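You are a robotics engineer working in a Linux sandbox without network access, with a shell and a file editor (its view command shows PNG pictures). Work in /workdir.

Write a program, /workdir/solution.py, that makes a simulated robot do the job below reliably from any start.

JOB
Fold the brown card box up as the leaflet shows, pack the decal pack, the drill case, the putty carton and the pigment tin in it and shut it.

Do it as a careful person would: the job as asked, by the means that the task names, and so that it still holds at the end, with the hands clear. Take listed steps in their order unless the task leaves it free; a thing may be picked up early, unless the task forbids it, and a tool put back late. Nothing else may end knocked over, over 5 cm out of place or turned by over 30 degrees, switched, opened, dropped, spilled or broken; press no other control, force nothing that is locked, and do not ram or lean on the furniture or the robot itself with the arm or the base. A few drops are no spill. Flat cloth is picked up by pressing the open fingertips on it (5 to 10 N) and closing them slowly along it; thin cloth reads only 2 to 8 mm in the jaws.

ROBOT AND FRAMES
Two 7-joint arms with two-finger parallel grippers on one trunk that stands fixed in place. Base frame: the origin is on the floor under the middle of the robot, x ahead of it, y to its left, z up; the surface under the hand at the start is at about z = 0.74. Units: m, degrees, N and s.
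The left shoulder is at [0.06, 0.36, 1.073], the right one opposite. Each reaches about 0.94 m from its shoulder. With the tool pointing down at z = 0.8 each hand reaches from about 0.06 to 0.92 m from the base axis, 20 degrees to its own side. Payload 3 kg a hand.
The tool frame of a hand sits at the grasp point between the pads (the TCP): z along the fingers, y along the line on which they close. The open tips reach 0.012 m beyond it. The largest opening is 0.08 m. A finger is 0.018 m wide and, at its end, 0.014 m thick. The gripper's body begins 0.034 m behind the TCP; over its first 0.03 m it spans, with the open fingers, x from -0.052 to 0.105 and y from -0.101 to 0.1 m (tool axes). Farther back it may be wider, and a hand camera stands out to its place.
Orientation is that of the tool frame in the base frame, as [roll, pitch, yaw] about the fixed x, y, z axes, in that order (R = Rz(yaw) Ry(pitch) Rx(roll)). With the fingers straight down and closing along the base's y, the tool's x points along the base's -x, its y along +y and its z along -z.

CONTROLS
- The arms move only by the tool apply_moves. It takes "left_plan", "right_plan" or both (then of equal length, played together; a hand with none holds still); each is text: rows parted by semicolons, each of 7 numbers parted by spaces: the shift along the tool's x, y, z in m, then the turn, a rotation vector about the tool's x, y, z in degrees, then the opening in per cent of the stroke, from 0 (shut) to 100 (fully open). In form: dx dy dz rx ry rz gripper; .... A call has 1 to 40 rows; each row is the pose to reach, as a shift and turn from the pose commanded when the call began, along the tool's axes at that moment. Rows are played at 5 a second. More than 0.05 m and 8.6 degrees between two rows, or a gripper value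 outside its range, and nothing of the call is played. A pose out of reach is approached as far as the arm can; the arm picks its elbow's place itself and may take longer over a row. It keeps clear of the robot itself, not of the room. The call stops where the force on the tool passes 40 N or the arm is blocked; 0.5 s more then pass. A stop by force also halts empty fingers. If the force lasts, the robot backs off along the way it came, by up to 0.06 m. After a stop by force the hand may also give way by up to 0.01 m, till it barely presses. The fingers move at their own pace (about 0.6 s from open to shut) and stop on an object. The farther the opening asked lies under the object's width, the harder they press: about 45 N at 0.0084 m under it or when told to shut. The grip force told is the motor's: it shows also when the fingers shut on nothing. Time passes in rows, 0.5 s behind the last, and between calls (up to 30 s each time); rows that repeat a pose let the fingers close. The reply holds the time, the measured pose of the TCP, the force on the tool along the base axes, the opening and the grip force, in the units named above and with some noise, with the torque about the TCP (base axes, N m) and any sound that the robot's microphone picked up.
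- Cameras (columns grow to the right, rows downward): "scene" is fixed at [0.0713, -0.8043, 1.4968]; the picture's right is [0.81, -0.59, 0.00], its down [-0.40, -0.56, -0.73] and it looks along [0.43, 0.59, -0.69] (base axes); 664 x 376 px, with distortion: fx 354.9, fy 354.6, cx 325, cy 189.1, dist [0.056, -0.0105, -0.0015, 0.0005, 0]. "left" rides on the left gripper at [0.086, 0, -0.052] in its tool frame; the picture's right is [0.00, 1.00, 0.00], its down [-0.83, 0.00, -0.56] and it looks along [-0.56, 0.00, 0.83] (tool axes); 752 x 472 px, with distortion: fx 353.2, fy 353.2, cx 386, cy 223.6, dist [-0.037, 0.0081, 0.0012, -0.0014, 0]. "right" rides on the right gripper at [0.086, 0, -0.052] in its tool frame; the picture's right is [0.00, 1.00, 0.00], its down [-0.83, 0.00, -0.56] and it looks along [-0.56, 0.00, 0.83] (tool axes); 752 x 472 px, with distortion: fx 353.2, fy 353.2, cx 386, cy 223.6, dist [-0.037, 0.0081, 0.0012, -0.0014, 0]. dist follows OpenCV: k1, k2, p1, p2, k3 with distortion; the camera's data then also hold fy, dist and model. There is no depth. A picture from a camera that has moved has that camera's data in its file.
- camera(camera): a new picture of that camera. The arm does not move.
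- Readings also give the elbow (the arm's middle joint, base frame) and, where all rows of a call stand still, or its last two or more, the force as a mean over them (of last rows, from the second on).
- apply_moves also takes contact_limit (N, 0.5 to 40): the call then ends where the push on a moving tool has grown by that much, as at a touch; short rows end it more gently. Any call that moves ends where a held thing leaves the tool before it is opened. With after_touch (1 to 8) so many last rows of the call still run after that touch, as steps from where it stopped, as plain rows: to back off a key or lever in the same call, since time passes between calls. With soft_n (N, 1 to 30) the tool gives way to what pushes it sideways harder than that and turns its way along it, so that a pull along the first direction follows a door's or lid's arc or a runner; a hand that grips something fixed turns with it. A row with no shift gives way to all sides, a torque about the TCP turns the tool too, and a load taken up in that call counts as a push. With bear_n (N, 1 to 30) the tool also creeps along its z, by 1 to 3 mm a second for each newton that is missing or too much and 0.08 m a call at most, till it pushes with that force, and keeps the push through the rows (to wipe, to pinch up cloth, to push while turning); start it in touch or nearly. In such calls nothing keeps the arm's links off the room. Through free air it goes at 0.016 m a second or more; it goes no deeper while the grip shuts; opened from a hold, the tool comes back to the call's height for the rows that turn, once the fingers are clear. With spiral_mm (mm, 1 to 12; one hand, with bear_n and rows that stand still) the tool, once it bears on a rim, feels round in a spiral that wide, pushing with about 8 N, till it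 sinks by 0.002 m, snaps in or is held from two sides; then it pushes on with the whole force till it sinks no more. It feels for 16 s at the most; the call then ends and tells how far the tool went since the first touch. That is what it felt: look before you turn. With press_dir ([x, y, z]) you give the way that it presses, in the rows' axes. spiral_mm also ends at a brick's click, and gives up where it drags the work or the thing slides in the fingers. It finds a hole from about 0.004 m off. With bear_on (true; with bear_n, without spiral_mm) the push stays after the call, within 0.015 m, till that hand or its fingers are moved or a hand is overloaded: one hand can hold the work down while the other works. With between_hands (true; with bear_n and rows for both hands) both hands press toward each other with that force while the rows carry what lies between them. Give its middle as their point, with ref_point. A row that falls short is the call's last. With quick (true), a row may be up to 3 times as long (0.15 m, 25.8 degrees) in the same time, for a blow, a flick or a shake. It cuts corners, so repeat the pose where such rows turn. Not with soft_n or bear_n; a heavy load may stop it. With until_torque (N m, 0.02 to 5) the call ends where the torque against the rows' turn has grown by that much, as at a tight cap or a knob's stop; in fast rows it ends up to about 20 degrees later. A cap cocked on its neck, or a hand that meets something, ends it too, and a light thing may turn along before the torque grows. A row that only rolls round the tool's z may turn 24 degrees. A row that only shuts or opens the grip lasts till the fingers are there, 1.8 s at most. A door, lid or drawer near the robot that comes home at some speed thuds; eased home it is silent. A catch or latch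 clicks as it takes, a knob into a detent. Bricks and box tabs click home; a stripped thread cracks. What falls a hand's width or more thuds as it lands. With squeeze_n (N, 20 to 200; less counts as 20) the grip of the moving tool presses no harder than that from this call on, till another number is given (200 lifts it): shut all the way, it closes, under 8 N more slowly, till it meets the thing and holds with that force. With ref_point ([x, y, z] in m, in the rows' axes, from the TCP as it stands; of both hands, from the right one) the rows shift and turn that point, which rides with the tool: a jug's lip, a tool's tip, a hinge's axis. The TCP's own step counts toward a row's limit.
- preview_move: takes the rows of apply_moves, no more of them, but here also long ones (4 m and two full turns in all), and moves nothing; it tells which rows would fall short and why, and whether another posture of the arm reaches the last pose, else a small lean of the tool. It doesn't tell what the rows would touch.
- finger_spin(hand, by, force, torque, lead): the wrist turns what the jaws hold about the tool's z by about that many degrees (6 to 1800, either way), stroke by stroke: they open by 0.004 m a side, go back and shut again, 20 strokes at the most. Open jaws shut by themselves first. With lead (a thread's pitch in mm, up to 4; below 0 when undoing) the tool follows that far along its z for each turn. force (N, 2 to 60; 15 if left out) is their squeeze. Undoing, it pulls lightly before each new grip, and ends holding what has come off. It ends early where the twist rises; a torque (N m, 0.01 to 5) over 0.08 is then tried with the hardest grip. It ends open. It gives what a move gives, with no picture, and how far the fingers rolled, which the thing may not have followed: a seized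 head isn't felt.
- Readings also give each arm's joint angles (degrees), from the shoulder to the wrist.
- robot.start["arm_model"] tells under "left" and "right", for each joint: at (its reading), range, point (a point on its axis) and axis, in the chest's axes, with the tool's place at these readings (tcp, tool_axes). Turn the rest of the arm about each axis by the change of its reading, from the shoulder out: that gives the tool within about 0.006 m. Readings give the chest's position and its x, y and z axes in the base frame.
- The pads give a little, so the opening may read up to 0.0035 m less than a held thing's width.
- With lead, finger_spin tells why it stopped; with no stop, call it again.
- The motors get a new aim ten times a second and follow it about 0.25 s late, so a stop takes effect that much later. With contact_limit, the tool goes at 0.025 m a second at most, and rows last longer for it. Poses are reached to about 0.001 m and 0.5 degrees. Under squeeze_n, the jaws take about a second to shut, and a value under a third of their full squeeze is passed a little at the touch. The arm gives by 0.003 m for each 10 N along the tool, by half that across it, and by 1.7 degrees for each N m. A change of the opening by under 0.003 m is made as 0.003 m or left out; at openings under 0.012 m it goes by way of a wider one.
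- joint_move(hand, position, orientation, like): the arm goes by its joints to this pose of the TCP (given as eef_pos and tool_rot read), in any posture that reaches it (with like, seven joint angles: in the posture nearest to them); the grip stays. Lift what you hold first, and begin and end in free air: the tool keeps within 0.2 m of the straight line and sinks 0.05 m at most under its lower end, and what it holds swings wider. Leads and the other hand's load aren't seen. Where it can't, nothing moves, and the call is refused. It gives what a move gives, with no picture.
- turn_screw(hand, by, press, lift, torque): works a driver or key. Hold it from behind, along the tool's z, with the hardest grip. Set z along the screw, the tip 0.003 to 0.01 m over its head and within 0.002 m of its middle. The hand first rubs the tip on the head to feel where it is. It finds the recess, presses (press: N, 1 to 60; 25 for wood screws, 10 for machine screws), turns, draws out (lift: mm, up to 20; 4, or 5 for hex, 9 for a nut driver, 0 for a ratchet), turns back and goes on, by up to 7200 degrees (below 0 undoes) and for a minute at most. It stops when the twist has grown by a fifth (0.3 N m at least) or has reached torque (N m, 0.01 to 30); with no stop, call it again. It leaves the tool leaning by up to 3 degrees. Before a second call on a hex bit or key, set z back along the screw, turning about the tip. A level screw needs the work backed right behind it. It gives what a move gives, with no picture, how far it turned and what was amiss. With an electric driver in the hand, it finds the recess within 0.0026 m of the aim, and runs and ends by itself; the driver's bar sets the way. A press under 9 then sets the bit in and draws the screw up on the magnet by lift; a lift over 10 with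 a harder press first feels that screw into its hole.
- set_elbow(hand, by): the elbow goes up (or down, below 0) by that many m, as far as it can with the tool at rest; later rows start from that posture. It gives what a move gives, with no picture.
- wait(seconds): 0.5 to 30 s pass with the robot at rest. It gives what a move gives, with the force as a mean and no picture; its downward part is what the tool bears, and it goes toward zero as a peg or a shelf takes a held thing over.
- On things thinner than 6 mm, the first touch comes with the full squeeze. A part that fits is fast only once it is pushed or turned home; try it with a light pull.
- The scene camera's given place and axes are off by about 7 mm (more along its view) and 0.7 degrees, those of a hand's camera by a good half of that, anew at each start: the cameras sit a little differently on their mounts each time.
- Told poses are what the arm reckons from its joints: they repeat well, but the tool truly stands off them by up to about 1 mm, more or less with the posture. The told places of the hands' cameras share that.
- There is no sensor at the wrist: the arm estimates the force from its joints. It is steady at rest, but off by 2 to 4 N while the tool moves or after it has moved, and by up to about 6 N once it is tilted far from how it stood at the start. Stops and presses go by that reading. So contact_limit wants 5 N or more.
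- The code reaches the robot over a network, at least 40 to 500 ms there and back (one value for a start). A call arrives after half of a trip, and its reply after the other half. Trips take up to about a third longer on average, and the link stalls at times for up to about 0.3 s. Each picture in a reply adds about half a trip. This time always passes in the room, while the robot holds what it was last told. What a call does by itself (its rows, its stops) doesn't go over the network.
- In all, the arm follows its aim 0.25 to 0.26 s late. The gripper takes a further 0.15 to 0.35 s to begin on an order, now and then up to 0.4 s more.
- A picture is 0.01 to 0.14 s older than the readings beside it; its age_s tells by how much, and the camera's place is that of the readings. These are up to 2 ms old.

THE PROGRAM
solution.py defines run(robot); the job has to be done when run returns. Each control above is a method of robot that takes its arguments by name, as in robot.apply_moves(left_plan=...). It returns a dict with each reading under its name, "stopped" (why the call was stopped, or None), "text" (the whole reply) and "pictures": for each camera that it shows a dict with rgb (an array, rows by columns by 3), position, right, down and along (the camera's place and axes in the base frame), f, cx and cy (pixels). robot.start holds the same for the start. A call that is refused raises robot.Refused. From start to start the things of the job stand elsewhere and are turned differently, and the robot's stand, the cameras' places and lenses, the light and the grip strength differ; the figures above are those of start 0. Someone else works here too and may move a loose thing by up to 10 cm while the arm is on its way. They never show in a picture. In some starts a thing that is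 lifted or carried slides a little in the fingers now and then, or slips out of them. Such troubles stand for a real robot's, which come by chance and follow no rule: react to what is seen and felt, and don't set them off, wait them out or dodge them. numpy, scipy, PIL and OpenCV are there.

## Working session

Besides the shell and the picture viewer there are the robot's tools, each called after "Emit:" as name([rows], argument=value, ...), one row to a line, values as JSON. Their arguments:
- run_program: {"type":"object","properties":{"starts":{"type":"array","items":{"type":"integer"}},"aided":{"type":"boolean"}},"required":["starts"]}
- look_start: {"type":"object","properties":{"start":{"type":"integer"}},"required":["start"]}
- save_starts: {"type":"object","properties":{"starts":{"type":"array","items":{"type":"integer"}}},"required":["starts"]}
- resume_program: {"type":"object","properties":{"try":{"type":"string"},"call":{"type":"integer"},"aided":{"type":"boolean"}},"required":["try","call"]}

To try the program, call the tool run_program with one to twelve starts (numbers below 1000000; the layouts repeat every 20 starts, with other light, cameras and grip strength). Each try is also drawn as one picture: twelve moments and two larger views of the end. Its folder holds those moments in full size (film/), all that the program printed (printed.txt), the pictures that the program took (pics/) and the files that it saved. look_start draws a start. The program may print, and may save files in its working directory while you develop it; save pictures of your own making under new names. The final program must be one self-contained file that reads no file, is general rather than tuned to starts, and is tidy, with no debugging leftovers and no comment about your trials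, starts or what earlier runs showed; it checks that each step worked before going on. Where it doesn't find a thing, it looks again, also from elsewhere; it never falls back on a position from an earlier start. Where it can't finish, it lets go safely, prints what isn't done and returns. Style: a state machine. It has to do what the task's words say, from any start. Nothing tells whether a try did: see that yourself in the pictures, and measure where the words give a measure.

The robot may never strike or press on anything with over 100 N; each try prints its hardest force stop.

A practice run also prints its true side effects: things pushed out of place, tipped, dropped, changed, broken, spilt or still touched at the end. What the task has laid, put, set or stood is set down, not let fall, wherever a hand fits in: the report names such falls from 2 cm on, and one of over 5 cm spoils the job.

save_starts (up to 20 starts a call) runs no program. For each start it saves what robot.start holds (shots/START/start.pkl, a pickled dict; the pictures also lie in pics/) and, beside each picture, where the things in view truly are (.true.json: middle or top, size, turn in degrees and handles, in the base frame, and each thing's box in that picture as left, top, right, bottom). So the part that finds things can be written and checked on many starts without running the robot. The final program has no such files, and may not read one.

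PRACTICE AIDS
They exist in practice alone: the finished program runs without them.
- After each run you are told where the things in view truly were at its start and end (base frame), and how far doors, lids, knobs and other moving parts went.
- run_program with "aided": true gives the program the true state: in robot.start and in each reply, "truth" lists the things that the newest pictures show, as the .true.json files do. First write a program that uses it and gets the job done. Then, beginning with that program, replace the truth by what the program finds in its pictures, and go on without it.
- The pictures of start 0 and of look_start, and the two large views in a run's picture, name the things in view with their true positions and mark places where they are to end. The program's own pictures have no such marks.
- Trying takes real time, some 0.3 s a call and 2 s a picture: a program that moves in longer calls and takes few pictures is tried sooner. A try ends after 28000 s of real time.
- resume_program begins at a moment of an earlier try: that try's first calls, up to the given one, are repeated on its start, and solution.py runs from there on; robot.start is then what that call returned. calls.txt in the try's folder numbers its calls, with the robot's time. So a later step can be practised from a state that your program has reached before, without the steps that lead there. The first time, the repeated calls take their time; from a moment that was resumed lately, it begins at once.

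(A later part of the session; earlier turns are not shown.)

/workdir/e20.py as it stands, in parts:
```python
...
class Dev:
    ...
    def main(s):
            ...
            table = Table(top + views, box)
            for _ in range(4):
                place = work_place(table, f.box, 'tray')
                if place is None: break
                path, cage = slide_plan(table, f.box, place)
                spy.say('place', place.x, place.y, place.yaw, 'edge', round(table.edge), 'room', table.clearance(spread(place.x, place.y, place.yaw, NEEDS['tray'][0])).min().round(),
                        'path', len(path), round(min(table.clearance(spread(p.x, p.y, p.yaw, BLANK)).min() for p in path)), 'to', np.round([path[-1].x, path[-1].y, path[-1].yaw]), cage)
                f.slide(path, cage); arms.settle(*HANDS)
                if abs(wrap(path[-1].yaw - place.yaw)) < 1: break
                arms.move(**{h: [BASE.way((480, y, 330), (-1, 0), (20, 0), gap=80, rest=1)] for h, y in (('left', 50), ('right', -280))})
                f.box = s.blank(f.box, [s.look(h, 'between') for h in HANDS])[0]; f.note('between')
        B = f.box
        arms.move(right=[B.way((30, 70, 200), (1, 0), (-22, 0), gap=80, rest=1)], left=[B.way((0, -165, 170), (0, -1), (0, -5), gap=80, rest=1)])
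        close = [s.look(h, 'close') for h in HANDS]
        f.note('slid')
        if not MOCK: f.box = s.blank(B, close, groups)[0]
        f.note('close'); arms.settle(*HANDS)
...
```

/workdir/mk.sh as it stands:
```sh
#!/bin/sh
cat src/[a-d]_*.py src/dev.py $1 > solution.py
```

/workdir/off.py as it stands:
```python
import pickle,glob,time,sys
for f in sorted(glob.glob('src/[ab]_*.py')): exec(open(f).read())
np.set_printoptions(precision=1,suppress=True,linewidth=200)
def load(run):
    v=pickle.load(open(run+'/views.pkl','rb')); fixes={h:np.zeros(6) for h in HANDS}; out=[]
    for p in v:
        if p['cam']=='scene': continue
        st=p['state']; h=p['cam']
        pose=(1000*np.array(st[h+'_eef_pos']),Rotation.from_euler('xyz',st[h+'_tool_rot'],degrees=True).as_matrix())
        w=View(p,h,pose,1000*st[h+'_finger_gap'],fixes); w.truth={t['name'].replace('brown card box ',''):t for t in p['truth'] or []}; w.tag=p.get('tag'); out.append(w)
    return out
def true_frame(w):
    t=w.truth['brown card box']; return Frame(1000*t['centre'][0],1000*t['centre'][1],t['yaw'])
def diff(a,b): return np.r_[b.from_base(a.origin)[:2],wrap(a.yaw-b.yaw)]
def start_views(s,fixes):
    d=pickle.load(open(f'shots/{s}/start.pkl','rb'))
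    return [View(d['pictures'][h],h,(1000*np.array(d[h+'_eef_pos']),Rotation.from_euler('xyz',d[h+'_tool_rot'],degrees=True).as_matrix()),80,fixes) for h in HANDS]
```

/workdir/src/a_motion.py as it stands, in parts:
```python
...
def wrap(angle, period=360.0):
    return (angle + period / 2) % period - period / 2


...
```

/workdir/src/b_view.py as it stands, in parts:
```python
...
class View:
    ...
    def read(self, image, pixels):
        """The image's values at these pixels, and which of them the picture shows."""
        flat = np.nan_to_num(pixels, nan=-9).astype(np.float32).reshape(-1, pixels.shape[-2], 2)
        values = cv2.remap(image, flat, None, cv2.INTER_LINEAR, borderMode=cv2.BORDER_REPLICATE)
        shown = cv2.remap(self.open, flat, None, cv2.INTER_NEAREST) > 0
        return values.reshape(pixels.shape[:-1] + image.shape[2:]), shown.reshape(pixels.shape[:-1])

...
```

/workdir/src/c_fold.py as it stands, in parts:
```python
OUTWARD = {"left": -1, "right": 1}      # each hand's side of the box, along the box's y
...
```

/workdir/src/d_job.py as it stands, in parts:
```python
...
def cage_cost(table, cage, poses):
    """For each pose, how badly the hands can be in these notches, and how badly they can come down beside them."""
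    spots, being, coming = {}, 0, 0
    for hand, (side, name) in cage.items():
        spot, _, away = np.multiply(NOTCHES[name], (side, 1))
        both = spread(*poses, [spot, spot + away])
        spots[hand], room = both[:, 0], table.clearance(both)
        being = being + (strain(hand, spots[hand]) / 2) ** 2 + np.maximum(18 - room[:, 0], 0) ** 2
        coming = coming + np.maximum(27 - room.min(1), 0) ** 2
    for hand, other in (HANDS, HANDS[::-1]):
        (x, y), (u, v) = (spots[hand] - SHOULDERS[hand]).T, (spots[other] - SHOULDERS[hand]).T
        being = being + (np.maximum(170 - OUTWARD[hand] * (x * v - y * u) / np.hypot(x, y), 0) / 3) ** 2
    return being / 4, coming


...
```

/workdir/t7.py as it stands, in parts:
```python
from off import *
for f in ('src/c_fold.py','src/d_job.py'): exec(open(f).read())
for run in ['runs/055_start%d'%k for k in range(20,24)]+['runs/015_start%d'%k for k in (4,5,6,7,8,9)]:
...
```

```bash
cd /workdir && python - <<'E'
s=open('src/d_job.py').read()
old=s[s.index("        being = being + (np.maximum(170"):s.index("    return being / 4")]
new='''        reach = np.hypot(x, y)
        apart = OUTWARD[hand] * (x * v - y * u) / reach + np.maximum((x * u + y * v) / reach - reach, 0)
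        being = being + (np.maximum(170 - apart, 0) / 3) ** 2
'''
s=s.replace(old,new)
open('src/d_job.py','w').write(s)
s=open('e20.py').read()
s=s.replace("if abs(wrap(path[-1].yaw - place.yaw)) < 1: break","if abs(wrap(path[-1].yaw - place.yaw)) + np.linalg.norm(path[-1].origin - place.origin) < 1: break")
open('e20.py','w').write(s)
E
python t7.py | grep -v wing; cat mock.py | head -60
```

```text
runs/055_start20 [ 416. -226.  166.] edge 235
    tray [ 430 -280  185] room 15 [array([705.]), array([274., 278.])]
       path 7 [ 430. -280.  185.] {'left': (1, 'front'), 'right': (-1, 'back')} 16
    1.0
runs/055_start21 [ 464. -259. -153.] edge 276
    tray [ 485 -290  179] room 15 [array([765.]), array([329., 322.])]
       path 7 [ 485. -290. -181.] {'left': (-1, 'front'), 'right': (1, 'back')} 33
    0.8
runs/055_start22 [ 481. -178.  160.] edge 312
    tray [ 520 -170  182] room 20 [array([703.]), array([407., 371.])]
       path 8 [ 520. -170.  182.] {'left': (1, 'front'), 'right': (-1, 'back')} 25
    0.8
runs/055_start23 [ 437. -297.   -8.] edge 225
    tray [ 490 -180  179] room 17 [array([694.]), array([381., 335.])]
       path 20 [ 487. -236.   93.] {'left': (1, 'back'), 'right': (-1, 'front')} 16
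       path 20 [ 490. -180.  179.] {'left': (1, 'front'), 'right': (-1, 'back')} 15
    1.7
runs/015_start4 [ 448. -187.  165.] edge 285
    tray [ 445 -160  182] room 17 [array([639.]), array([351., 301.])]
       path 5 [ 445. -160.  182.] {'left': (1, 'front'), 'right': (-1, 'back')} 19
    0.9
runs/015_start5 [ 502. -159.  161.] edge 290
    tray [ 500 -210  179] room 17 [array([721.]), array([374., 339.])]
       path 7 [ 500. -210.  179.] {'left': (-1, 'front'), 'right': (1, 'back')} 13
    0.8
runs/015_start6 [ 510. -171. -178.] edge 288
    tray [ 515 -230  185] room 18 [array([730.]), array([372., 362.])]
       path 5 [ 515. -230. -175.] {'left': (1, 'front'), 'right': (-1, 'back')} 26
    0.8
runs/015_start7 [ 478. -149. -168.] edge 290
    tray [ 480 -160  179] room 19 [array([673.]), array([384., 331.])]
       path 4 [ 480. -160. -181.] {'left': (-1, 'front'), 'right': (1, 'back')} 38
    0.8
runs/015_start8 [ 523. -211. -160.] edge 290
    tray [ 535 -190  182] room 19 [array([728.]), array([410., 381.])]
       path 5 [ 535. -190. -178.] {'left': (1, 'front'), 'right': (-1, 'back')} 52
    0.8
runs/015_start9 [ 402.  -30. -156.] edge 245
    tray [ 450 -100  179] room 17 [array([613.]), array([401., 328.])]
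       path 9 [ 450. -100. -181.] {'left': (1, 'front'), 'right': (-1, 'back')} 12
    0.8
import sys,pickle,numpy as np,kin
from scipy.spatial.transform import Rotation as Rot
class Mock:
    class Refused(Exception): pass
    def __init__(s,start,box=None,quiet=False):
        d=pickle.load(open(f'shots/{start}/start.pkl','rb')); s.d=d; s.quiet=quiet
        s.truth=list(pickle.load(open('layouts.pkl','rb'))[start].values())
        if box:
            for t in s.truth:
                if t['name']=='brown card box': t['centre']=[box[0]/1000,box[1]/1000,.741]; t['yaw']=box[2]
        s.q={h:np.array(d[h+'_joint angles']) for h in('left','right')}
        s.p={h:(np.array(d[h+'_eef_pos']),Rot.from_euler('xyz',d[h+'_tool_rot'],degrees=True).as_matrix()) for h in s.q}
        s.g={h:.08 for h in s.q}; s.t=0; s.n=0; s.log=[]; s.cloud=[]; s.S={h:kin.spheres(h,s.q[h],.08) for h in s.q}
        s.start=s.reply(); s.start['pictures']=d['pictures']
    def reply(s):
        r=dict(stopped=None,text='',time_s=s.t,truth=s.truth)
        for h in s.q:
            r[h+'_eef_pos']=s.p[h][0]; r[h+'_tool_rot']=Rot.from_matrix(s.p[h][1]).as_euler('xyz',degrees=True)
            z=(s.p[h][0]+.012*s.p[h][1][:,2])[2]*1000-740
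            r[h+'_finger_gap']=s.g[h] or (.009 if z>30 else .003); r[h+'_ft_force']=np.array([0,0,max(0,3-z)/.38]); r[h+'_joint angles']=s.q[h]; r[h+'_finger_force']=0
        return r
    def camera(s,camera):
        s.t+=.3; s.n+=1; p,R=s.p[camera]; pic=dict(s.d['pictures'][camera])
        pic.update(position=p+R@[.086,0,-.052],right=R@[0,1,0],down=R@[-.83,0,-.56],along=R@[-.56,0,.83])
        return dict(pictures={camera:pic},truth=s.truth,text='')
    def wait(s,seconds): s.t+=seconds+.3; s.n+=1; return s.reply()
    def apply_moves(s,**a):
        s.n+=1
        rows={h:np.array([[float(v) for v in r.split()] for r in a[h+'_plan'].split(';')]) for h in s.q if h+'_plan' in a}
        p0=dict(s.p); n=len(next(iter(rows.values()))); err=0; hh=lk=9; lim=99
        for i in range(n):
            for h in rows:
                r=rows[h][i]; p=p0[h][0]+p0[h][1]@r[:3]; R=p0[h][1]@Rot.from_rotvec(r[3:6],degrees=True).as_matrix()
                assert np.linalg.norm(p-s.p[h][0])<.0501 and Rot.from_matrix(R.T@s.p[h][1]).magnitude()<np.radians(8.6)
                s.p[h]=(p,R); s.g[h]=r[6]*.0008
                s.q[h],e=kin.ik(h,p,R,s.q[h],it=20); err=max(err,e); s.S[h]=kin.spheres(h,s.q[h],s.g[h]); s.cloud.append((s.n,s.S[h][0]))
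                lim=min(lim,(s.q[h]-kin.LO).min(),(kin.HI-s.q[h]).min())
            (A,ta),(B,tb)=s.S['left'],s.S['right']
            d=np.linalg.norm(A[:,None,:3]-B[None,:,:3],axis=2)-A[:,3,None]-B[None,:,3]
            ha=np.array([t[0]>=6 for t in ta]); hb=np.array([t[0]>=6 for t in tb]); m=ha[:,None]&hb[None]
            hh=min(hh,d[m].min()); lk=min(lk,d[~m].min())
        s.t+=n*.2+.8
        s.log.append((s.n,n,err*1000,hh*1000,lk*1000,lim))
        if not s.quiet and(err>.001 or hh<.02 or lk<.035 or lim<3): print('  MOCK call %d rows %d ik %.0f hand %.0f link %.0f limit %.0f'%s.log[-1],[(h[0],s.q[h].round(0)) for h in rows] if err>.001 or lim<3 else '')
        return s.reply()
def play(start,box,quiet=False):
    m=Mock(start,box,quiet); g={}; exec(open('solution.py').read(),g); g['MOCK']=1; m.tags=[]
    g['Spy'].show=lambda s,tag,*a,**k: m.tags.append((s.n,m.t,tag)); g['Spy'].save=lambda s:0
    g['Folder'].meet_edge=lambda f,hand,at,length: f.move(**{hand:[at(length+7,85),at(length+7,16),at(length+7,3,step=7),at(length+7,-.6,step=1.2),at(length-3,.6,step=2.4)]}) or .6
    g['run'](m); return m
if __name__=='__main__':
    m=play(int(sys.argv[1]),[float(a) for a in sys.argv[2:5]] or None)
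    print('; '.join('#%d %.0fs %s'%t for t in m.tags)); pickle.dump(m.cloud,open('cloud.pkl','wb'))
```

```bash
cd /workdir && ./mk.sh e20.py && python -c "import ast;ast.parse(open('solution.py').read())"
```

```text
(no output)
```

Emit:
run_program(starts=[20,21,22,23,29,38], aided=true)

```text
start 20: the program ran to its end; ended at 12 s after 7 calls; force stops 1, the hardest at 40 N; side effects: goods board is still touched; picture: runs/063_start20/film.png
truly, at the start (base frame, m): brown card box middle [0.416, -0.226, 0.741], turned 166.0 degrees; decal pack middle [0.406, 0.125, 0.756], turned -54.0 degrees; brown card box inside top [0.415, -0.227, 0.743], turned 166.0 degrees; drill case middle [0.383, 0.053, 0.756], turned -45.0 degrees; putty carton middle [0.464, 0.162, 0.757], turned -47.0 degrees; pigment tin middle [0.299, 0.068, 0.757], turned -50.0 degrees; brown card box left side middle [0.53, -0.255, 0.741], turned to -0.0 degrees (shut 90.0, open 0.0); folded blue t-shirt middle [0.687, 0.341, 0.771], turned -89.0 degrees; brown card box left front ear middle [0.554, -0.16, 0.741], turned to -0.0 degrees (shut 90.0, open 0.0); brown card box left back ear middle [0.506, -0.349, 0.741], turned to 0.0 degrees (shut 90.0, open 0.0); brown card box front wall middle [0.44, -0.13, 0.741], turned to -0.0 degrees (shut 90.0, open 0.0); brown card box back wall middle [0.392, -0.321, 0.741], turned to -0.0 degrees (shut 90.0, open 0.0); box leaflet middle [0.741, -0.312, 0.873], turned -81.0 degrees; brown card box wall top middle [0.447, -0.101, 0.741], turned to -0.0 degrees (shut 90.0, open 0.0); folded blue t-shirt middle [0.697, 0.345, 0.75], turned -91.0 degrees; brown card box inner wall middle [0.454, -0.073, 0.741], turned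 to -0.0 degrees (shut 90.0, open 0.0)
truly, at the end (base frame, m): brown card box middle [0.416, -0.226, 0.741], turned 166.0 degrees; brown card box inside top [0.415, -0.227, 0.743], turned 166.0 degrees; drill case middle [0.385, 0.048, 0.756], turned -43.0 degrees; pigment tin middle [0.3, 0.06, 0.757], turned -48.0 degrees; brown card box left lid wing middle [0.472, -0.44, 0.741], turned to 0.0 degrees (shut 90.0, open 0.0); brown card box right front ear middle [0.325, -0.102, 0.741], turned to -0.0 degrees (shut 90.0, open 0.0); brown card box left back ear middle [0.506, -0.349, 0.741], turned to 0.0 degrees (shut 90.0, open 0.0); brown card box inner wall middle [0.454, -0.073, 0.741], turned to -0.0 degrees (shut 90.0, open 0.0); brown card box wall top middle [0.447, -0.101, 0.741], turned to -0.0 degrees (shut 90.0, open 0.0); brown card box front wall middle [0.44, -0.13, 0.741], turned to -0.0 degrees (shut 90.0, open 0.0); brown card box lid middle [0.369, -0.411, 0.741], turned to 0.0 degrees (shut 90.0, open 0.0); brown card box back wall middle [0.392, -0.321, 0.741], turned to -0.0 degrees (shut 90.0, open 0.0); brown card box right side middle [0.301, -0.197, 0.741], turned to -0.0 degrees (shut 90.0, open 0.0); brown card box left side middle [0.53, -0.255, 0.741], turned to -0.0 degrees (shut 90.0, open 0.0); supplies board middle [0.394, 0.097, 0.744], turned -48.0 degrees; brown card box lid flap middle [0.347, -0.497, 0.741], turned to 0.0 degrees (shut 90.0, open 0.0)
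truly, parts that move: brown card box left side turns from 90 (shut) to 0 (open) degrees: -0 at the start, -0 to -0 on the way, -0 at the end; brown card box left front ear turns from 90 (shut) to 0 (open) degrees: -0 at the start, -0 to -0 on the way, -0 at the end; brown card box left back ear turns from 90 (shut) to 0 (open) degrees: 0 at the start, 0 to 0 on the way, 0 at the end; brown card box front wall turns from 90 (shut) to 0 (open) degrees: -0 at the start, -0 to -0 on the way, -0 at the end; brown card box back wall turns from 90 (shut) to 0 (open) degrees: -0 at the start, -0 to -0 on the way, -0 at the end; brown card box wall top turns from 90 (shut) to 0 (open) degrees: -0 at the start, -0 to -0 on the way, -0 at the end; brown card box inner wall turns from 90 (shut) to 0 (open) degrees: -0 at the start, -0 to -0 on the way, -0 at the end; brown card box right front ear turns from 90 (shut) to 0 (open) degrees: -0 at the start, -0 to -0 on the way, -0 at the end
a move ended early (stopped in row 10 (left hand): the force on the tool passed its limit at 40 N (the readings are from after the stop))

start 21: the program ran to its end; ended at 32 s after 16 calls; force stops 0; side effects: swap box front is still touched; swap box right side is still touched; swap box left front ear is still touched; picture: runs/063_start21/film.png
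truly, at the start (base frame, m): brown card box middle [0.464, -0.259, 0.741], turned -153.0 degrees; decal pack middle [0.507, 0.065, 0.756], turned -101.0 degrees; brown card box inside top [0.465, -0.261, 0.743], turned -153.0 degrees; drill case middle [0.439, 0.033, 0.756], turned -92.0 degrees; putty carton middle [0.574, 0.047, 0.757], turned -94.0 degrees; pigment tin middle [0.392, 0.105, 0.757], turned -97.0 degrees; brown card box left back ear middle [0.613, -0.294, 0.741], turned to 0.0 degrees (shut 90.0, open 0.0); brown card box back wall middle [0.508, -0.347, 0.741], turned to -0.0 degrees (shut 90.0, open 0.0); brown card box left lid wing middle [0.646, -0.385, 0.741], turned to 0.0 degrees (shut 90.0, open 0.0); box leaflet middle [0.791, -0.256, 0.873], turned -83.0 degrees; brown card box lid middle [0.549, -0.43, 0.741], turned to 0.0 degrees (shut 90.0, open 0.0); brown card box left side middle [0.57, -0.206, 0.741], turned to -0.0 degrees (shut 90.0, open 0.0); brown card box lid flap middle [0.589, -0.509, 0.741], turned to 0.0 degrees (shut 90.0, open 0.0); brown card box right back ear middle [0.402, -0.399, 0.741], turned to 0.0 degrees (shut 90.0, open 0.0); brown card box right lid wing middle [0.455, -0.481, 0.741], turned to 0.0 degrees (shut 90.0, open 0.0); supplies board middle [0.482, 0.058, 0.744], turned -97.0 degrees
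truly, at the end (base frame, m): brown card box middle [0.464, -0.259, 0.742], turned -155.0 degrees; brown card box inside top [0.465, -0.261, 0.743], turned -155.0 degrees; pigment tin middle [0.392, 0.105, 0.757], turned -97.0 degrees; brown card box right side middle [0.357, -0.308, 0.741], turned to -0.1 degrees (shut 90.0, open 0.0); brown card box left front ear middle [0.531, -0.121, 0.741], turned to 0.0 degrees (shut 90.0, open 0.0); brown card box front wall middle [0.423, -0.17, 0.741], turned to -0.0 degrees (shut 90.0, open 0.0); brown card box wall top middle [0.411, -0.142, 0.741], turned to 0.4 degrees (shut 90.0, open 0.0); brown card box right front ear middle [0.316, -0.219, 0.742], turned to 0.1 degrees (shut 90.0, open 0.0); brown card box inner wall middle [0.399, -0.116, 0.742], turned to 0.1 degrees (shut 90.0, open 0.0); brown card box left side middle [0.572, -0.21, 0.742], turned to 0.0 degrees (shut 90.0, open 0.0); brown card box right back ear middle [0.397, -0.397, 0.742], turned to 0.0 degrees (shut 90.0, open 0.0); brown card box back wall middle [0.505, -0.348, 0.742], turned to -0.0 degrees (shut 90.0, open 0.0); brown card box left back ear middle [0.612, -0.299, 0.742], turned to 0.0 degrees (shut 90.0, open 0.0); supplies board middle [0.482, 0.058, 0.744], turned -97.0 degrees; brown card box right lid wing middle [0.448, -0.48, 0.742], turned to 0.0 degrees (shut 90.0, open 0.0); brown card box lid middle [0.544, -0.433, 0.742], turned to 0.0 degrees (shut 90.0, open 0.0)
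truly, parts that move: brown card box left back ear turns from 90 (shut) to 0 (open) degrees: 0 at the start, 0 to 0 on the way, 0 at the end; brown card box back wall turns from 90 (shut) to 0 (open) degrees: -0 at the start, -0 to -0 on the way, -0 at the end; brown card box left lid wing turns from 90 (shut) to 0 (open) degrees: 0 at the start, 0 to 0 on the way, 0 at the end; brown card box lid turns from 90 (shut) to 0 (open) degrees: 0 at the start, 0 to 0 on the way, 0 at the end; brown card box left side turns from 90 (shut) to 0 (open) degrees: -0 at the start, -0.1 to -0 on the way, 0 at the end; brown card box lid flap turns from 90 (shut) to 0 (open) degrees: 0 at the start, 0 to 0 on the way, 0 at the end; brown card box right back ear turns from 90 (shut) to 0 (open) degrees: 0 at the start, 0 to 0 on the way, 0 at the end; brown card box right lid wing turns from 90 (shut) to 0 (open) degrees: 0 at the start, 0 to 0 on the way, 0 at the end
the pad came down on the card

start 22: the program ran to its end; ended at 73 s after 33 calls; force stops 0; side effects: swap box inner is still touched; picture: runs/063_start22/film.png
truly, at the start (base frame, m): brown card box middle [0.481, -0.178, 0.741], turned 160.0 degrees; decal pack middle [0.484, 0.257, 0.756], turned 29.0 degrees; brown card box inside top [0.48, -0.179, 0.743], turned 160.0 degrees; drill case middle [0.553, 0.224, 0.756], turned 38.0 degrees; putty carton middle [0.456, 0.319, 0.757], turned 36.0 degrees; pigment tin middle [0.528, 0.143, 0.757], turned 33.0 degrees; supplies board middle [0.506, 0.242, 0.744], turned 33.0 degrees; brown card box left side middle [0.592, -0.218, 0.741], turned to -0.0 degrees (shut 90.0, open 0.0); box leaflet middle [0.815, -0.153, 0.873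], turned -90.0 degrees; brown card box left front ear middle [0.625, -0.126, 0.741], turned to -0.0 degrees (shut 90.0, open 0.0); brown card box front wall middle [0.514, -0.085, 0.741], turned to -0.0 degrees (shut 90.0, open 0.0); brown card box left back ear middle [0.559, -0.309, 0.741], turned to 0.0 degrees (shut 90.0, open 0.0); brown card box wall top middle [0.524, -0.057, 0.741], turned to -0.0 degrees (shut 90.0, open 0.0); brown card box inner wall middle [0.534, -0.029, 0.741], turned to -0.0 degrees (shut 90.0, open 0.0); brown card box back wall middle [0.448, -0.27, 0.741], turned to -0.0 degrees (shut 90.0, open 0.0); brown card box left lid wing middle [0.516, -0.397, 0.741], turned to 0.0 degrees (shut 90.0, open 0.0)
truly, at the end (base frame, m): brown card box middle [0.519, -0.159, 0.742], turned -178.0 degrees; brown card box inside top [0.519, -0.161, 0.743], turned -178.0 degrees; brown card box wall top middle [0.515, -0.031, 0.741], turned to -0.5 degrees (shut 90.0, open 0.0); brown card box inner wall middle [0.513, -0.002, 0.741], turned to 0.6 degrees (shut 90.0, open 0.0); brown card box front wall middle [0.516, -0.061, 0.741], turned to -0.0 degrees (shut 90.0, open 0.0); brown card box right front ear middle [0.415, -0.067, 0.767], turned to -14.2 degrees (shut 90.0, open 0.0); brown card box left front ear middle [0.634, -0.058, 0.742], turned to 0.1 degrees (shut 90.0, open 0.0); brown card box back wall middle [0.523, -0.258, 0.742], turned to 0.0 degrees (shut 90.0, open 0.0); brown card box right back ear middle [0.423, -0.26, 0.767], turned to -14.4 degrees (shut 90.0, open 0.0); brown card box right side middle [0.426, -0.163, 0.768], turned to 86.2 degrees (shut 90.0, open 0.0); brown card box left side middle [0.637, -0.155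, 0.742], turned to 0.0 degrees (shut 90.0, open 0.0); brown card box lid middle [0.527, -0.351, 0.742], turned to -0.0 degrees (shut 90.0, open 0.0); brown card box left back ear middle [0.641, -0.252, 0.742], turned to 0.7 degrees (shut 90.0, open 0.0); brown card box right lid wing middle [0.42, -0.358, 0.742], turned to 0.0 degrees (shut 90.0, open 0.0); brown card box left lid wing middle [0.634, -0.35, 0.742], turned to 0.0 degrees (shut 90.0, open 0.0); brown card box lid flap middle [0.53, -0.439, 0.742], turned to 0.0 degrees (shut 90.0, open 0.0)
truly, parts that move: brown card box left side turns from 90 (shut) to 0 (open) degrees: -0 at the start, -0 to 0.9 on the way, 0 at the end; brown card box left front ear turns from 90 (shut) to 0 (open) degrees: -0 at the start, -0 to 0.1 on the way, 0.1 at the end; brown card box front wall turns from 90 (shut) to 0 (open) degrees: -0 at the start, -0.1 to -0 on the way, -0 at the end; brown card box left back ear turns from 90 (shut) to 0 (open) degrees: 0 at the start, 0 to 0.8 on the way, 0.7 at the end; brown card box wall top turns from 90 (shut) to 0 (open) degrees: -0 at the start, -0.5 to -0 on the way, -0.5 at the end; brown card box inner wall turns from 90 (shut) to 0 (open) degrees: -0 at the start, -0 to 0.6 on the way, 0.6 at the end; brown card box back wall turns from 90 (shut) to 0 (open) degrees: -0 at the start, -0 to -0 on the way, 0 at the end; brown card box left lid wing turns from 90 (shut) to 0 (open) degrees: 0 at the start, 0 to 0 on the way, 0 at the end
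sides

start 23: the program ran to its end; ended at 16 s after 6 calls; force stops 0; side effects: none; picture: runs/063_start23/film.png
truly, at the start (base frame, m): brown card box middle [0.437, -0.297, 0.741], turned -8.0 degrees; decal pack middle [0.392, 0.14, 0.756], turned 168.0 degrees; brown card box inside top [0.437, -0.295, 0.743], turned -8.0 degrees; drill case middle [0.362, 0.209, 0.756], turned 177.0 degrees; putty carton middle [0.373, 0.074, 0.757], turned 175.0 degrees; pigment tin middle [0.434, 0.254, 0.757], turned 172.0 degrees; supplies board middle [0.386, 0.165, 0.744], turned 172.0 degrees; box leaflet middle [0.8, -0.192, 0.873], turned -82.0 degrees; brown card box right back ear middle [0.568, -0.218, 0.741], turned to 0.0 degrees (shut 90.0, open 0.0); brown card box right side middle [0.553, -0.314, 0.741], turned to -0.0 degrees (shut 90.0, open 0.0); folded blue t-shirt middle [0.687, 0.341, 0.771], turned -89.0 degrees; brown card box right front ear middle [0.539, -0.411, 0.741], turned to -0.0 degrees (shut 90.0, open 0.0); brown card box right lid wing middle [0.571, -0.121, 0.741], turned to 0.0 degrees (shut 90.0, open 0.0); brown card box lid flap middle [0.478, -0.02, 0.741], turned to 0.0 degrees (shut 90.0, open 0.0); brown card box back wall middle [0.451, -0.2, 0.741], turned to -0.0 degrees (shut 90.0, open 0.0); folded blue t-shirt middle [0.697, 0.345, 0.75], turned -91.0 degrees
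truly, at the end (base frame, m): brown card box middle [0.437, -0.297, 0.741], turned -8.0 degrees; brown card box inside top [0.437, -0.295, 0.743], turned -8.0 degrees; brown card box right back ear middle [0.568, -0.218, 0.741], turned to 0.0 degrees (shut 90.0, open 0.0); brown card box right lid wing middle [0.571, -0.121, 0.741], turned to 0.0 degrees (shut 90.0, open 0.0); brown card box left front ear middle [0.305, -0.376, 0.741], turned to -0.0 degrees (shut 90.0, open 0.0); brown card box inner wall middle [0.413, -0.453, 0.741], turned to 0.0 degrees (shut 90.0, open 0.0); brown card box wall top middle [0.418, -0.424, 0.741], turned to -0.0 degrees (shut 90.0, open 0.0); brown card box front wall middle [0.422, -0.394, 0.741], turned to -0.0 degrees (shut 90.0, open 0.0); box leaflet middle [0.8, -0.192, 0.873], turned -82.0 degrees; brown card box right side middle [0.553, -0.314, 0.741], turned to -0.0 degrees (shut 90.0, open 0.0); brown card box back wall middle [0.451, -0.2, 0.741], turned to -0.0 degrees (shut 90.0, open 0.0); brown card box lid middle [0.465, -0.108, 0.741], turned to 0.0 degrees (shut 90.0, open 0.0); brown card box left side middle [0.32, -0.28, 0.741], turned to -0.0 degrees (shut 90.0, open 0.0); brown card box lid flap middle [0.478, -0.02, 0.741], turned to 0.0 degrees (shut 90.0, open 0.0); brown card box right front ear middle [0.539, -0.411, 0.741], turned to -0.0 degrees (shut 90.0, open 0.0); brown card box left back ear middle [0.334, -0.183, 0.741], turned to 0.0 degrees (shut 90.0, open 0.0)
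truly, parts that move: brown card box right back ear turns from 90 (shut) to 0 (open) degrees: 0 at the start, 0 to 0 on the way, 0 at the end; brown card box right side turns from 90 (shut) to 0 (open) degrees: -0 at the start, -0 to -0 on the way, -0 at the end; brown card box right front ear turns from 90 (shut) to 0 (open) degrees: -0 at the start, -0 to -0 on the way, -0 at the end; brown card box right lid wing turns from 90 (shut) to 0 (open) degrees: 0 at the start, 0 to 0 on the way, 0 at the end; brown card box lid flap turns from 90 (shut) to 0 (open) degrees: 0 at the start, 0 to 0 on the way, 0 at the end; brown card box back wall turns from 90 (shut) to 0 (open) degrees: -0 at the start, -0 to -0 on the way, -0 at the end; brown card box left front ear turns from 90 (shut) to 0 (open) degrees: -0 at the start, -0 to -0 on the way, -0 at the end; brown card box inner wall turns from 90 (shut) to 0 (open) degrees: 0 at the start, 0 to 0 on the way, 0 at the end
a move ended early (out of reach)

start 29: the program ran to its end; ended at 16 s after 7 calls; force stops 1, the hardest at 40 N; side effects: swap box roll is still touched; swap box inner is still touched; picture: runs/063_start29/film.png
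truly, at the start (base frame, m): brown card box middle [0.402, -0.03, 0.741], turned -156.0 degrees; decal pack middle [0.448, 0.274, 0.756], turned 166.0 degrees; brown card box inside top [0.402, -0.032, 0.743], turned -156.0 degrees; drill case middle [0.42, 0.345, 0.756], turned 175.0 degrees; putty carton middle [0.426, 0.209, 0.757], turned 173.0 degrees; pigment tin middle [0.494, 0.387, 0.757], turned 170.0 degrees; box leaflet middle [0.745, -0.15, 0.873], turned -99.0 degrees; brown card box left back ear middle [0.549, -0.071, 0.741], turned to 0.0 degrees (shut 90.0, open 0.0); brown card box left side middle [0.509, 0.018, 0.741], turned to -0.0 degrees (shut 90.0, open 0.0); supplies board middle [0.442, 0.3, 0.744], turned 170.0 degrees; brown card box left lid wing middle [0.579, -0.164, 0.741], turned to 0.0 degrees (shut 90.0, open 0.0); brown card box back wall middle [0.442, -0.12, 0.741], turned to -0.0 degrees (shut 90.0, open 0.0); brown card box left front ear middle [0.469, 0.107, 0.741], turned to -0.0 degrees (shut 90.0, open 0.0); brown card box lid middle [0.48, -0.205, 0.741], turned to 0.0 degrees (shut 90.0, open 0.0); folded blue t-shirt middle [0.687, 0.49, 0.771], turned -89.0 degrees; brown card box lid flap middle [0.516, -0.285, 0.741], turned to 0.0 degrees (shut 90.0, open 0.0)
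truly, at the end (base frame, m): brown card box middle [0.405, -0.029, 0.742], turned -155.0 degrees; decal pack middle [0.448, 0.272, 0.756], turned 165.0 degrees; brown card box inside top [0.406, -0.031, 0.743], turned -155.0 degrees; drill case middle [0.421, 0.342, 0.756], turned 174.0 degrees; putty carton middle [0.426, 0.207, 0.757], turned 172.0 degrees; pigment tin middle [0.495, 0.384, 0.757], turned 169.0 degrees; brown card box right back ear middle [0.34, -0.168, 0.742], turned to 0.0 degrees (shut 90.0, open 0.0); brown card box left front ear middle [0.47, 0.109, 0.742], turned to -0.0 degrees (shut 90.0, open 0.0); brown card box right lid wing middle [0.391, -0.251, 0.742], turned to 0.0 degrees (shut 90.0, open 0.0); brown card box wall top middle [0.35, 0.087, 0.742], turned to -0.2 degrees (shut 90.0, open 0.0); brown card box inner wall middle [0.338, 0.113, 0.742], turned to 0.2 degrees (shut 90.0, open 0.0); brown card box front wall middle [0.363, 0.06, 0.742], turned to -0.0 degrees (shut 90.0, open 0.0); brown card box right side middle [0.298, -0.079, 0.742], turned to 0.0 degrees (shut 90.0, open 0.0); brown card box left side middle [0.512, 0.021, 0.742], turned to 0.1 degrees (shut 90.0, open 0.0); brown card box back wall middle [0.447, -0.118, 0.741], turned to 0.0 degrees (shut 90.0, open 0.0); brown card box lid middle [0.486, -0.202, 0.742], turned to 0.0 degrees (shut 90.0, open 0.0)
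truly, parts that move: brown card box left back ear turns from 90 (shut) to 0 (open) degrees: 0 at the start, 0 to 0 on the way, 0 at the end; brown card box left side turns from 90 (shut) to 0 (open) degrees: -0 at the start, -0 to 0.1 on the way, 0.1 at the end; brown card box left lid wing turns from 90 (shut) to 0 (open) degrees: 0 at the start, 0 to 0 on the way, 0 at the end; brown card box back wall turns from 90 (shut) to 0 (open) degrees: -0 at the start, -0 to -0 on the way, 0 at the end; brown card box left front ear turns from 90 (shut) to 0 (open) degrees: -0 at the start, -0.1 to -0 on the way, -0 at the end; brown card box lid turns from 90 (shut) to 0 (open) degrees: 0 at the start, 0 to 0 on the way, 0 at the end; brown card box lid flap turns from 90 (shut) to 0 (open) degrees: 0 at the start, 0 to 0 on the way, 0 at the end; brown card box right back ear turns from 90 (shut) to 0 (open) degrees: 0 at the start, 0 to 0 on the way, 0 at the end
a move ended early (stopped in row 12 (left hand): the force on the tool passed its limit at 40 N (the readings are from after the stop))

start 38: the program ran to its end; ended at 17 s after 7 calls; force stops 1, the hardest at 40 N; side effects: swap box left dust is still touched; swap box left back ear is still touched; picture: runs/063_start38/film.png
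truly, at the start (base frame, m): brown card box middle [0.689, -0.217, 0.741], turned 145.0 degrees; decal pack middle [0.635, 0.142, 0.756], turned 171.0 degrees; brown card box inside top [0.688, -0.218, 0.743], turned 145.0 degrees; drill case middle [0.6, 0.209, 0.756], turned -180.0 degrees; putty carton middle [0.619, 0.075, 0.757], turned 178.0 degrees; pigment tin middle [0.67, 0.259, 0.757], turned 175.0 degrees; supplies board middle [0.627, 0.167, 0.744], turned 175.0 degrees; brown card box right back ear middle [0.537, -0.229, 0.741], turned to 0.0 degrees (shut 90.0, open 0.0); brown card box right side middle [0.593, -0.149, 0.741], turned to 0.0 degrees (shut 90.0, open 0.0); brown card box back wall middle [0.633, -0.297, 0.741], turned to -0.0 degrees (shut 90.0, open 0.0); brown card box right lid wing middle [0.49, -0.314, 0.741], turned to 0.0 degrees (shut 90.0, open 0.0); brown card box right front ear middle [0.649, -0.069, 0.741], turned to -0.0 degrees (shut 90.0, open 0.0); brown card box lid middle [0.579, -0.373, 0.741], turned to -0.0 degrees (shut 90.0, open 0.0); brown card box front wall middle [0.746, -0.137, 0.741], turned to -0.0 degrees (shut 90.0, open 0.0); brown card box wall top middle [0.763, -0.112, 0.741], turned to -0.0 degrees (shut 90.0, open 0.0); brown card box left back ear middle [0.73, -0.365, 0.741], turned to 0.0 degrees (shut 90.0, open 0.0)
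truly, at the end (base frame, m): brown card box middle [0.621, -0.166, 0.742], turned 172.0 degrees; decal pack middle [0.635, 0.142, 0.756], turned 171.0 degrees; brown card box inside top [0.621, -0.167, 0.743], turned 172.0 degrees; putty carton middle [0.619, 0.075, 0.757], turned 178.0 degrees; brown card box left back ear middle [0.724, -0.279, 0.742], turned to 0.2 degrees (shut 90.0, open 0.0); brown card box right front ear middle [0.518, -0.052, 0.742], turned to 0.0 degrees (shut 90.0, open 0.0); brown card box left lid wing middle [0.699, -0.374, 0.742], turned to -0.0 degrees (shut 90.0, open 0.0); brown card box wall top middle [0.639, -0.039, 0.742], turned to 0.0 degrees (shut 90.0, open 0.0); brown card box inner wall middle [0.644, -0.01, 0.742], turned to 0.0 degrees (shut 90.0, open 0.0); brown card box front wall middle [0.635, -0.069, 0.742], turned to 0.0 degrees (shut 90.0, open 0.0); brown card box back wall middle [0.607, -0.263, 0.742], turned to -0.0 degrees (shut 90.0, open 0.0); brown card box lid middle [0.593, -0.355, 0.742], turned to 0.0 degrees (shut 90.0, open 0.0); brown card box left side middle [0.738, -0.183, 0.742], turned to 0.1 degrees (shut 90.0, open 0.0); brown card box right side middle [0.504, -0.149, 0.742], turned to 0.0 degrees (shut 90.0, open 0.0); brown card box lid flap middle [0.58, -0.443, 0.742], turned to 0.0 degrees (shut 90.0, open 0.0); supplies board middle [0.627, 0.167, 0.744], turned 175.0 degrees
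truly, parts that move: brown card box right back ear turns from 90 (shut) to 0 (open) degrees: 0 at the start, 0 to 0 on the way, 0 at the end; brown card box right side turns from 90 (shut) to 0 (open) degrees: 0 at the start, 0 to 0.1 on the way, 0 at the end; brown card box back wall turns from 90 (shut) to 0 (open) degrees: -0 at the start, -0 to -0 on the way, -0 at the end; brown card box right lid wing turns from 90 (shut) to 0 (open) degrees: 0 at the start, 0 to 0 on the way, 0 at the end; brown card box right front ear turns from 90 (shut) to 0 (open) degrees: -0 at the start, -0 to 0.2 on the way, 0 at the end; brown card box lid turns from 90 (shut) to 0 (open) degrees: -0 at the start, -0 to -0 on the way, 0 at the end; brown card box front wall turns from 90 (shut) to 0 (open) degrees: -0 at the start, -0 to -0 on the way, 0 at the end; brown card box wall top turns from 90 (shut) to 0 (open) degrees: -0 at the start, -0 to -0 on the way, 0 at the end
a move ended early (stopped in row 21 (left hand): the force on the tool passed its limit at 40 N (the readings are from after the stop))
```

```bash
cd /workdir; for k in 20 21 22 23 29 38; do echo == $k; grep -v ^fit runs/063_start$k/log.txt | cut -c1-230; done
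```

```text
== 20
coarse 0.95318407
#3 2s survey l[-38 -419 459] g80 F[1 -1 1] r[-139 -31 459] g80 F[-2 1 -1] | box [-2.2 -0.2 0.4] 
place 430 -280 185 edge 240 room 15.0 path 7 12 to [ 430. -280.  185.] {'left': (1, 'front'), 'right': (-1, 'back')}
   >> 5 ['stopped in row 10 (left hand): the force on the tool passed its limit at 40 N (the readings are from after the stop); the commande']
a move ended early (stopped in row 10 (left hand): the force on the tool passed its limit at 40 N (the readings are from after the stop))
#5 12s trouble l[104 -149 9] g10 F[-1 0 2] r[-143 150 3] g0 F[1 -1 0]
== 21
coarse 0.95851636
#3 2s survey l[-275 -344 460] g80 F[-1 1 -2] r[-97 15 460] g80 F[2 0 -1] | box [-3.4 0. 0.6] 
place 490 -290 182 edge 283 room 17.0 path 7 37 to [ 490. -290.  182.] {'left': (-1, 'front'), 'right': (1, 'back')}
#9 21s slid l[0 -165 170] g80 F[-1 -1 -1] r[31 69 201] g80 F[3 -1 0] | box [24.8 -31.9 22.7] 
#9 21s close | box [22.9 -26.7 19.9] 
#13 28s held l[0 -135 4] g80 F[5 -6 22] r[6 117 201] g80 F[3 -1 1]
#14 32s table 3.2 r[113 -25 4] g80 F[3 -1 9]
the pad came down on the card
#14 32s trouble
== 22
coarse 0.8925326
#3 2s survey l[49 -351 460] g80 F[0 0 0] r[-87 26 460] g80 F[-1 0 -3] | box [1. 1.8 -0.3] 
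place 515 -160 182 edge 325 room 20.0 path 7 23 to [ 515. -160.  182.] {'left': (1, 'front'), 'right': (-1, 'back')}
#9 20s slid l[0 -165 171] g79 F[0 0 0] r[30 70 201] g80 F[0 2 0] | box [0.2 -1. -0.5] 
#9 20s close | box [1.2 0.7 0. ] 
#12 27s held l[-1 -137 5] g79 F[6 -3 20] r[0 111 200] g80 F[1 2 -1]
#13 30s table 0.9 r[112 -25 2] g80 F[-1 0 4]
#15 33s edge shift -3.7 back 2.8 l[-3 -137 5] g79 F[1 -2 19] r[101 -24 2] g80 F[9 2 1] | box [-3.1 1. 0.6] 
#16 37s raised r[101 -24 20] g66 F[12 5 12] S+=36
#17 39s loose r[110 -25 6] g80 F[1 1 1] S+=12
#19 48s held r[15 -25 22] g80 F[9 2 14] S+=151 eb+=-38 ef+=-37
#21 49s side r[67 -25 81] g80 F[2 0 -1] S+=86 eb+=-14 ef+=-14
#22 53s table 1.1 r[-113 -24 2] g80 F[2 1 2] | box [0. 0. 0.] 
#23 54s edge shift -1.0 back 2.5 r[-104 -23 4] g80 F[-1 1 -1]
#24 58s raised r[-101 -23 20] g66 F[-3 1 6] | box [2.5 -0.1 -0.6] 
#25 60s loose r[-111 -24 6] g80 F[0 1 1]
#27 69s held r[-14 -24 17] g80 F[2 0 0]
#29 71s side r[-68 -24 82] g80 F[2 0 -1]
#31 73s sides r[0 96 150] g80 F[2 1 -1] | box [-0.1 0. 0.1] 
sides
#31 73s trouble
== 23
coarse 0.9797506
#3 2s survey l[49 484 460] g80 F[-1 2 2] r[108 88 460] g80 F[-1 1 0] | box [1.4 5.1 0.5] 
place 490 -180 179 edge 240 room 17.0 path 20 24 to [ 486. -261.  450.] {'left': (1, 'back'), 'right': (-1, 'front')}
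   >> 4 ['right hand out of reach, approached as far as the arm can: row 13 (row 13: joint 2, 4 at its end (1 is at the shoulder); short by ']
a move ended early (out of reach)
#4 15s trouble l[148 147 130] g0 F[-1 1 1] r[-110 -146 138] g0 F[1 -1 1]
== 29
coarse 0.9746542
#3 3s survey l[-227 -116 459] g80 F[0 0 0] r[-63 248 460] g80 F[-1 -1 0] | box [-5.7 3.2 -0.2] 
place 445 -110 179 edge 211 room 19.0 path 9 31 to [ 445. -110.  179.] {'left': (-1, 'front'), 'right': (1, 'back')}
   >> 5 ['stopped in row 12 (left hand): the force on the tool passed its limit at 40 N (the readings are from after the stop); the commande']
a move ended early (stopped in row 12 (left hand): the force on the tool passed its limit at 40 N (the readings are from after the stop))
#5 16s trouble l[-98 -140 3] g10 F[-2 -1 2] r[132 144 2] g0 F[0 0 -1] | box [-8.7 3.5 1. ] 
== 38
coarse 0.892005
#3 2s survey l[337 -239 460] g80 F[0 -2 -1] r[105 88 460] g80 F[1 -1 -2] | box [3.5 -0.8 0.4] 
place 605 -160 176 edge 495 room 15.0 path 10 22 to [ 605. -160.  176.] {'left': (1, 'front'), 'right': (-1, 'back')}
   >> 5 ['stopped in row 21 (left hand): the force on the tool passed its limit at 40 N (the readings are from after the stop); the commande']
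a move ended early (stopped in row 21 (left hand): the force on the tool passed its limit at 40 N (the readings are from after the stop))
#5 17s trouble l[251 -83 1] g4 F[-1 0 0] r[-88 65 2] g0 F[-1 -2 -1] | box [87.7 -3.6 27. ] 
```

```bash
cd /workdir && cat e22.py; cat sheet.py; python -c "
import kin;print(kin.LO,kin.HI)"; grep -n "def side_wall" -A22 old_c_fold.py | head -50
```

```text
def run(robot):
    spy = Spy(robot); arms = Arms(spy); f = Folder(arms)
    try:
        spy.camera(camera='right'); f.box = B = spy.frame()
        for side in (1, -1):
            out = np.array([side, 0.])
            def at(s, z, lean=2.2, gap=80, **how): return B.way((side * (91.5 + s), -25, z), (0, 1), lean * out, gap / 2 * out, gap=gap, **how)
            name = 'right side' if side > 0 else 'left side'
            def pad(): return B.from_base(arms.pose('right')[0] + arms.pose('right')[1] @ (0, arms.gap('right') / 2 * sgn, 12))
            def look(tag):
                spy.camera(camera='right'); t = spy.T
                spy.say(tag, 'pad', pad(), 'g%.1f' % arms.gap('right'), 'F', B.axes.T @ arms.force('right'), 'L', B.axes.T @ arms.force('left'),
                        'S', t.get(name, {}).get('now'), name in spy.seen, 'box', B.from_base(1000 * np.array(t['brown card box']['centre'])), wrap(t['brown card box']['yaw'] - B.yaw), 'edge', B.from_base(1000 * np.array(t[name]['centre'])))
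            sgn = side * np.sign((f.box.axes.T @ at(0, 0).axes)[0, 1])
            L = 53
            arms.move(right=[at(L + 7, 70), at(L + 7, 16), at(L + 7, 3, step=7), at(L + 7, -1, step=1.4)]); look('down')
            z = pad()[2] + 0.2
            arms.move(right=[at(L + 7, z), at(L - 3, z, step=2.4)]); look('met')
            L = abs(pad()[0]) - 91.5
            arms.move(right=[at(L - 3, z - 4.4, 0.5, step=1.5), at(L - 4, z - 4.4, 0.5, 76.5, rest=2)]); look('press')
            def up(a, gap):
                h = 53 * sin(a)
                return at(L - 4 - 53 * (1 - cos(a)), z - 4.4 + h, 0.5 - np.degrees(np.arcsin(h / (gap + 14))), gap)
            arms.move(right=[up(a, g) for a, g in ((2, 76.5), (5, 73), (8, 73), (12, 69.5))]); look('12')
            arms.move(right=[up(a, g) for a, g in ((16, 69.5), (20, 66), (25, 66), (30, 62.5))]); look('30')
            arms.move(right=[at(L + 3, 27, -8, 80), at(L + 5, 26), at(L + 5, 4, step=12), at(L + 4, z + .4, step=1.5)]); look('off')
            arms.move(right=[at(62, 2), at(62, 70)])
    except Trouble as e: spy.say(e); f.note('trouble')
    finally: spy.save()
import sys,glob,pickle,cv2,numpy as np
d=sorted(glob.glob('runs/%03d_*'%int(sys.argv[1])))[0]
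v=pickle.load(open(d+'/views.pkl','rb'))
idx=[int(a) for a in sys.argv[2].split(',')] if len(sys.argv)>2 and sys.argv[2]!='a' else list(range(len(v)))
sc=float(sys.argv[3]) if len(sys.argv)>3 else 0.66
n=max(1,int(1510//(752*sc))); ims=[]
for i in idx:
    im=cv2.resize(v[i]['rgb'][...,::-1],(int(752*sc),int(472*sc)),interpolation=cv2.INTER_AREA if sc<1 else cv2.INTER_CUBIC)
    cv2.putText(im,'%d %s %s'%(i%len(v),v[i]['cam'],v[i].get('tag','')),(4,16),0,.5,(0,255,255),1); ims.append(im)
n=min(n,len(ims))
while len(ims)%n: ims.append(ims[0]*0)
cv2.imwrite('v/a.png',np.vstack([np.hstack(ims[i:i+n]) for i in range(0,len(ims),n)]))
[-164.  -99. -164.    6. -164.  -33. -209.] [164.  99. 164. 174. 164. 179. 119.]
67:    def side_wall(self, side):
68-        at = self.pad((side * 91.5, -25), (side, 0), (0, 1))
69-        self.meet_edge("right", at, 53)
70-        ways = self.loosen(at, 53)
71-        self.go('over', right=ways + [self.swing(at, 53, a) for a in self.RISE + (102, 114, 125)]
72-                + [at(-29, 30), at(-35, 23), at(-38, 15)])
73-        self.arms.wait(4.5)
74-        self.note('held')
75-        self.go('back', right=[at(-30, 30), at(-12, 42), at(16, 42), at(16, 80)])
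76-
77-    def go(self, tag, left=None, right=None, **options):
78-        self.arms.move({hand: ways for hand, ways in (("left", left), ("right", right)) if ways}, **options)
79-        self.note(tag)
80-
81-    def note(self, tag):
82-        self.arms.robot.show(tag, self.arms, self.box)
83-
84-    def ear(self, hand, side):
85-        """Sweeps an ear round with the inner finger and pinches it against its side wall."""
86-        end = OUTWARD[hand]
87-
88-        def at(x, y, z, gap, lean=0, off=(0, 0), **how):
89-            return self.box.way((side * x, end * y, z), (0, end), (side * lean, 0), (side * off[0], end * off[1]),
```

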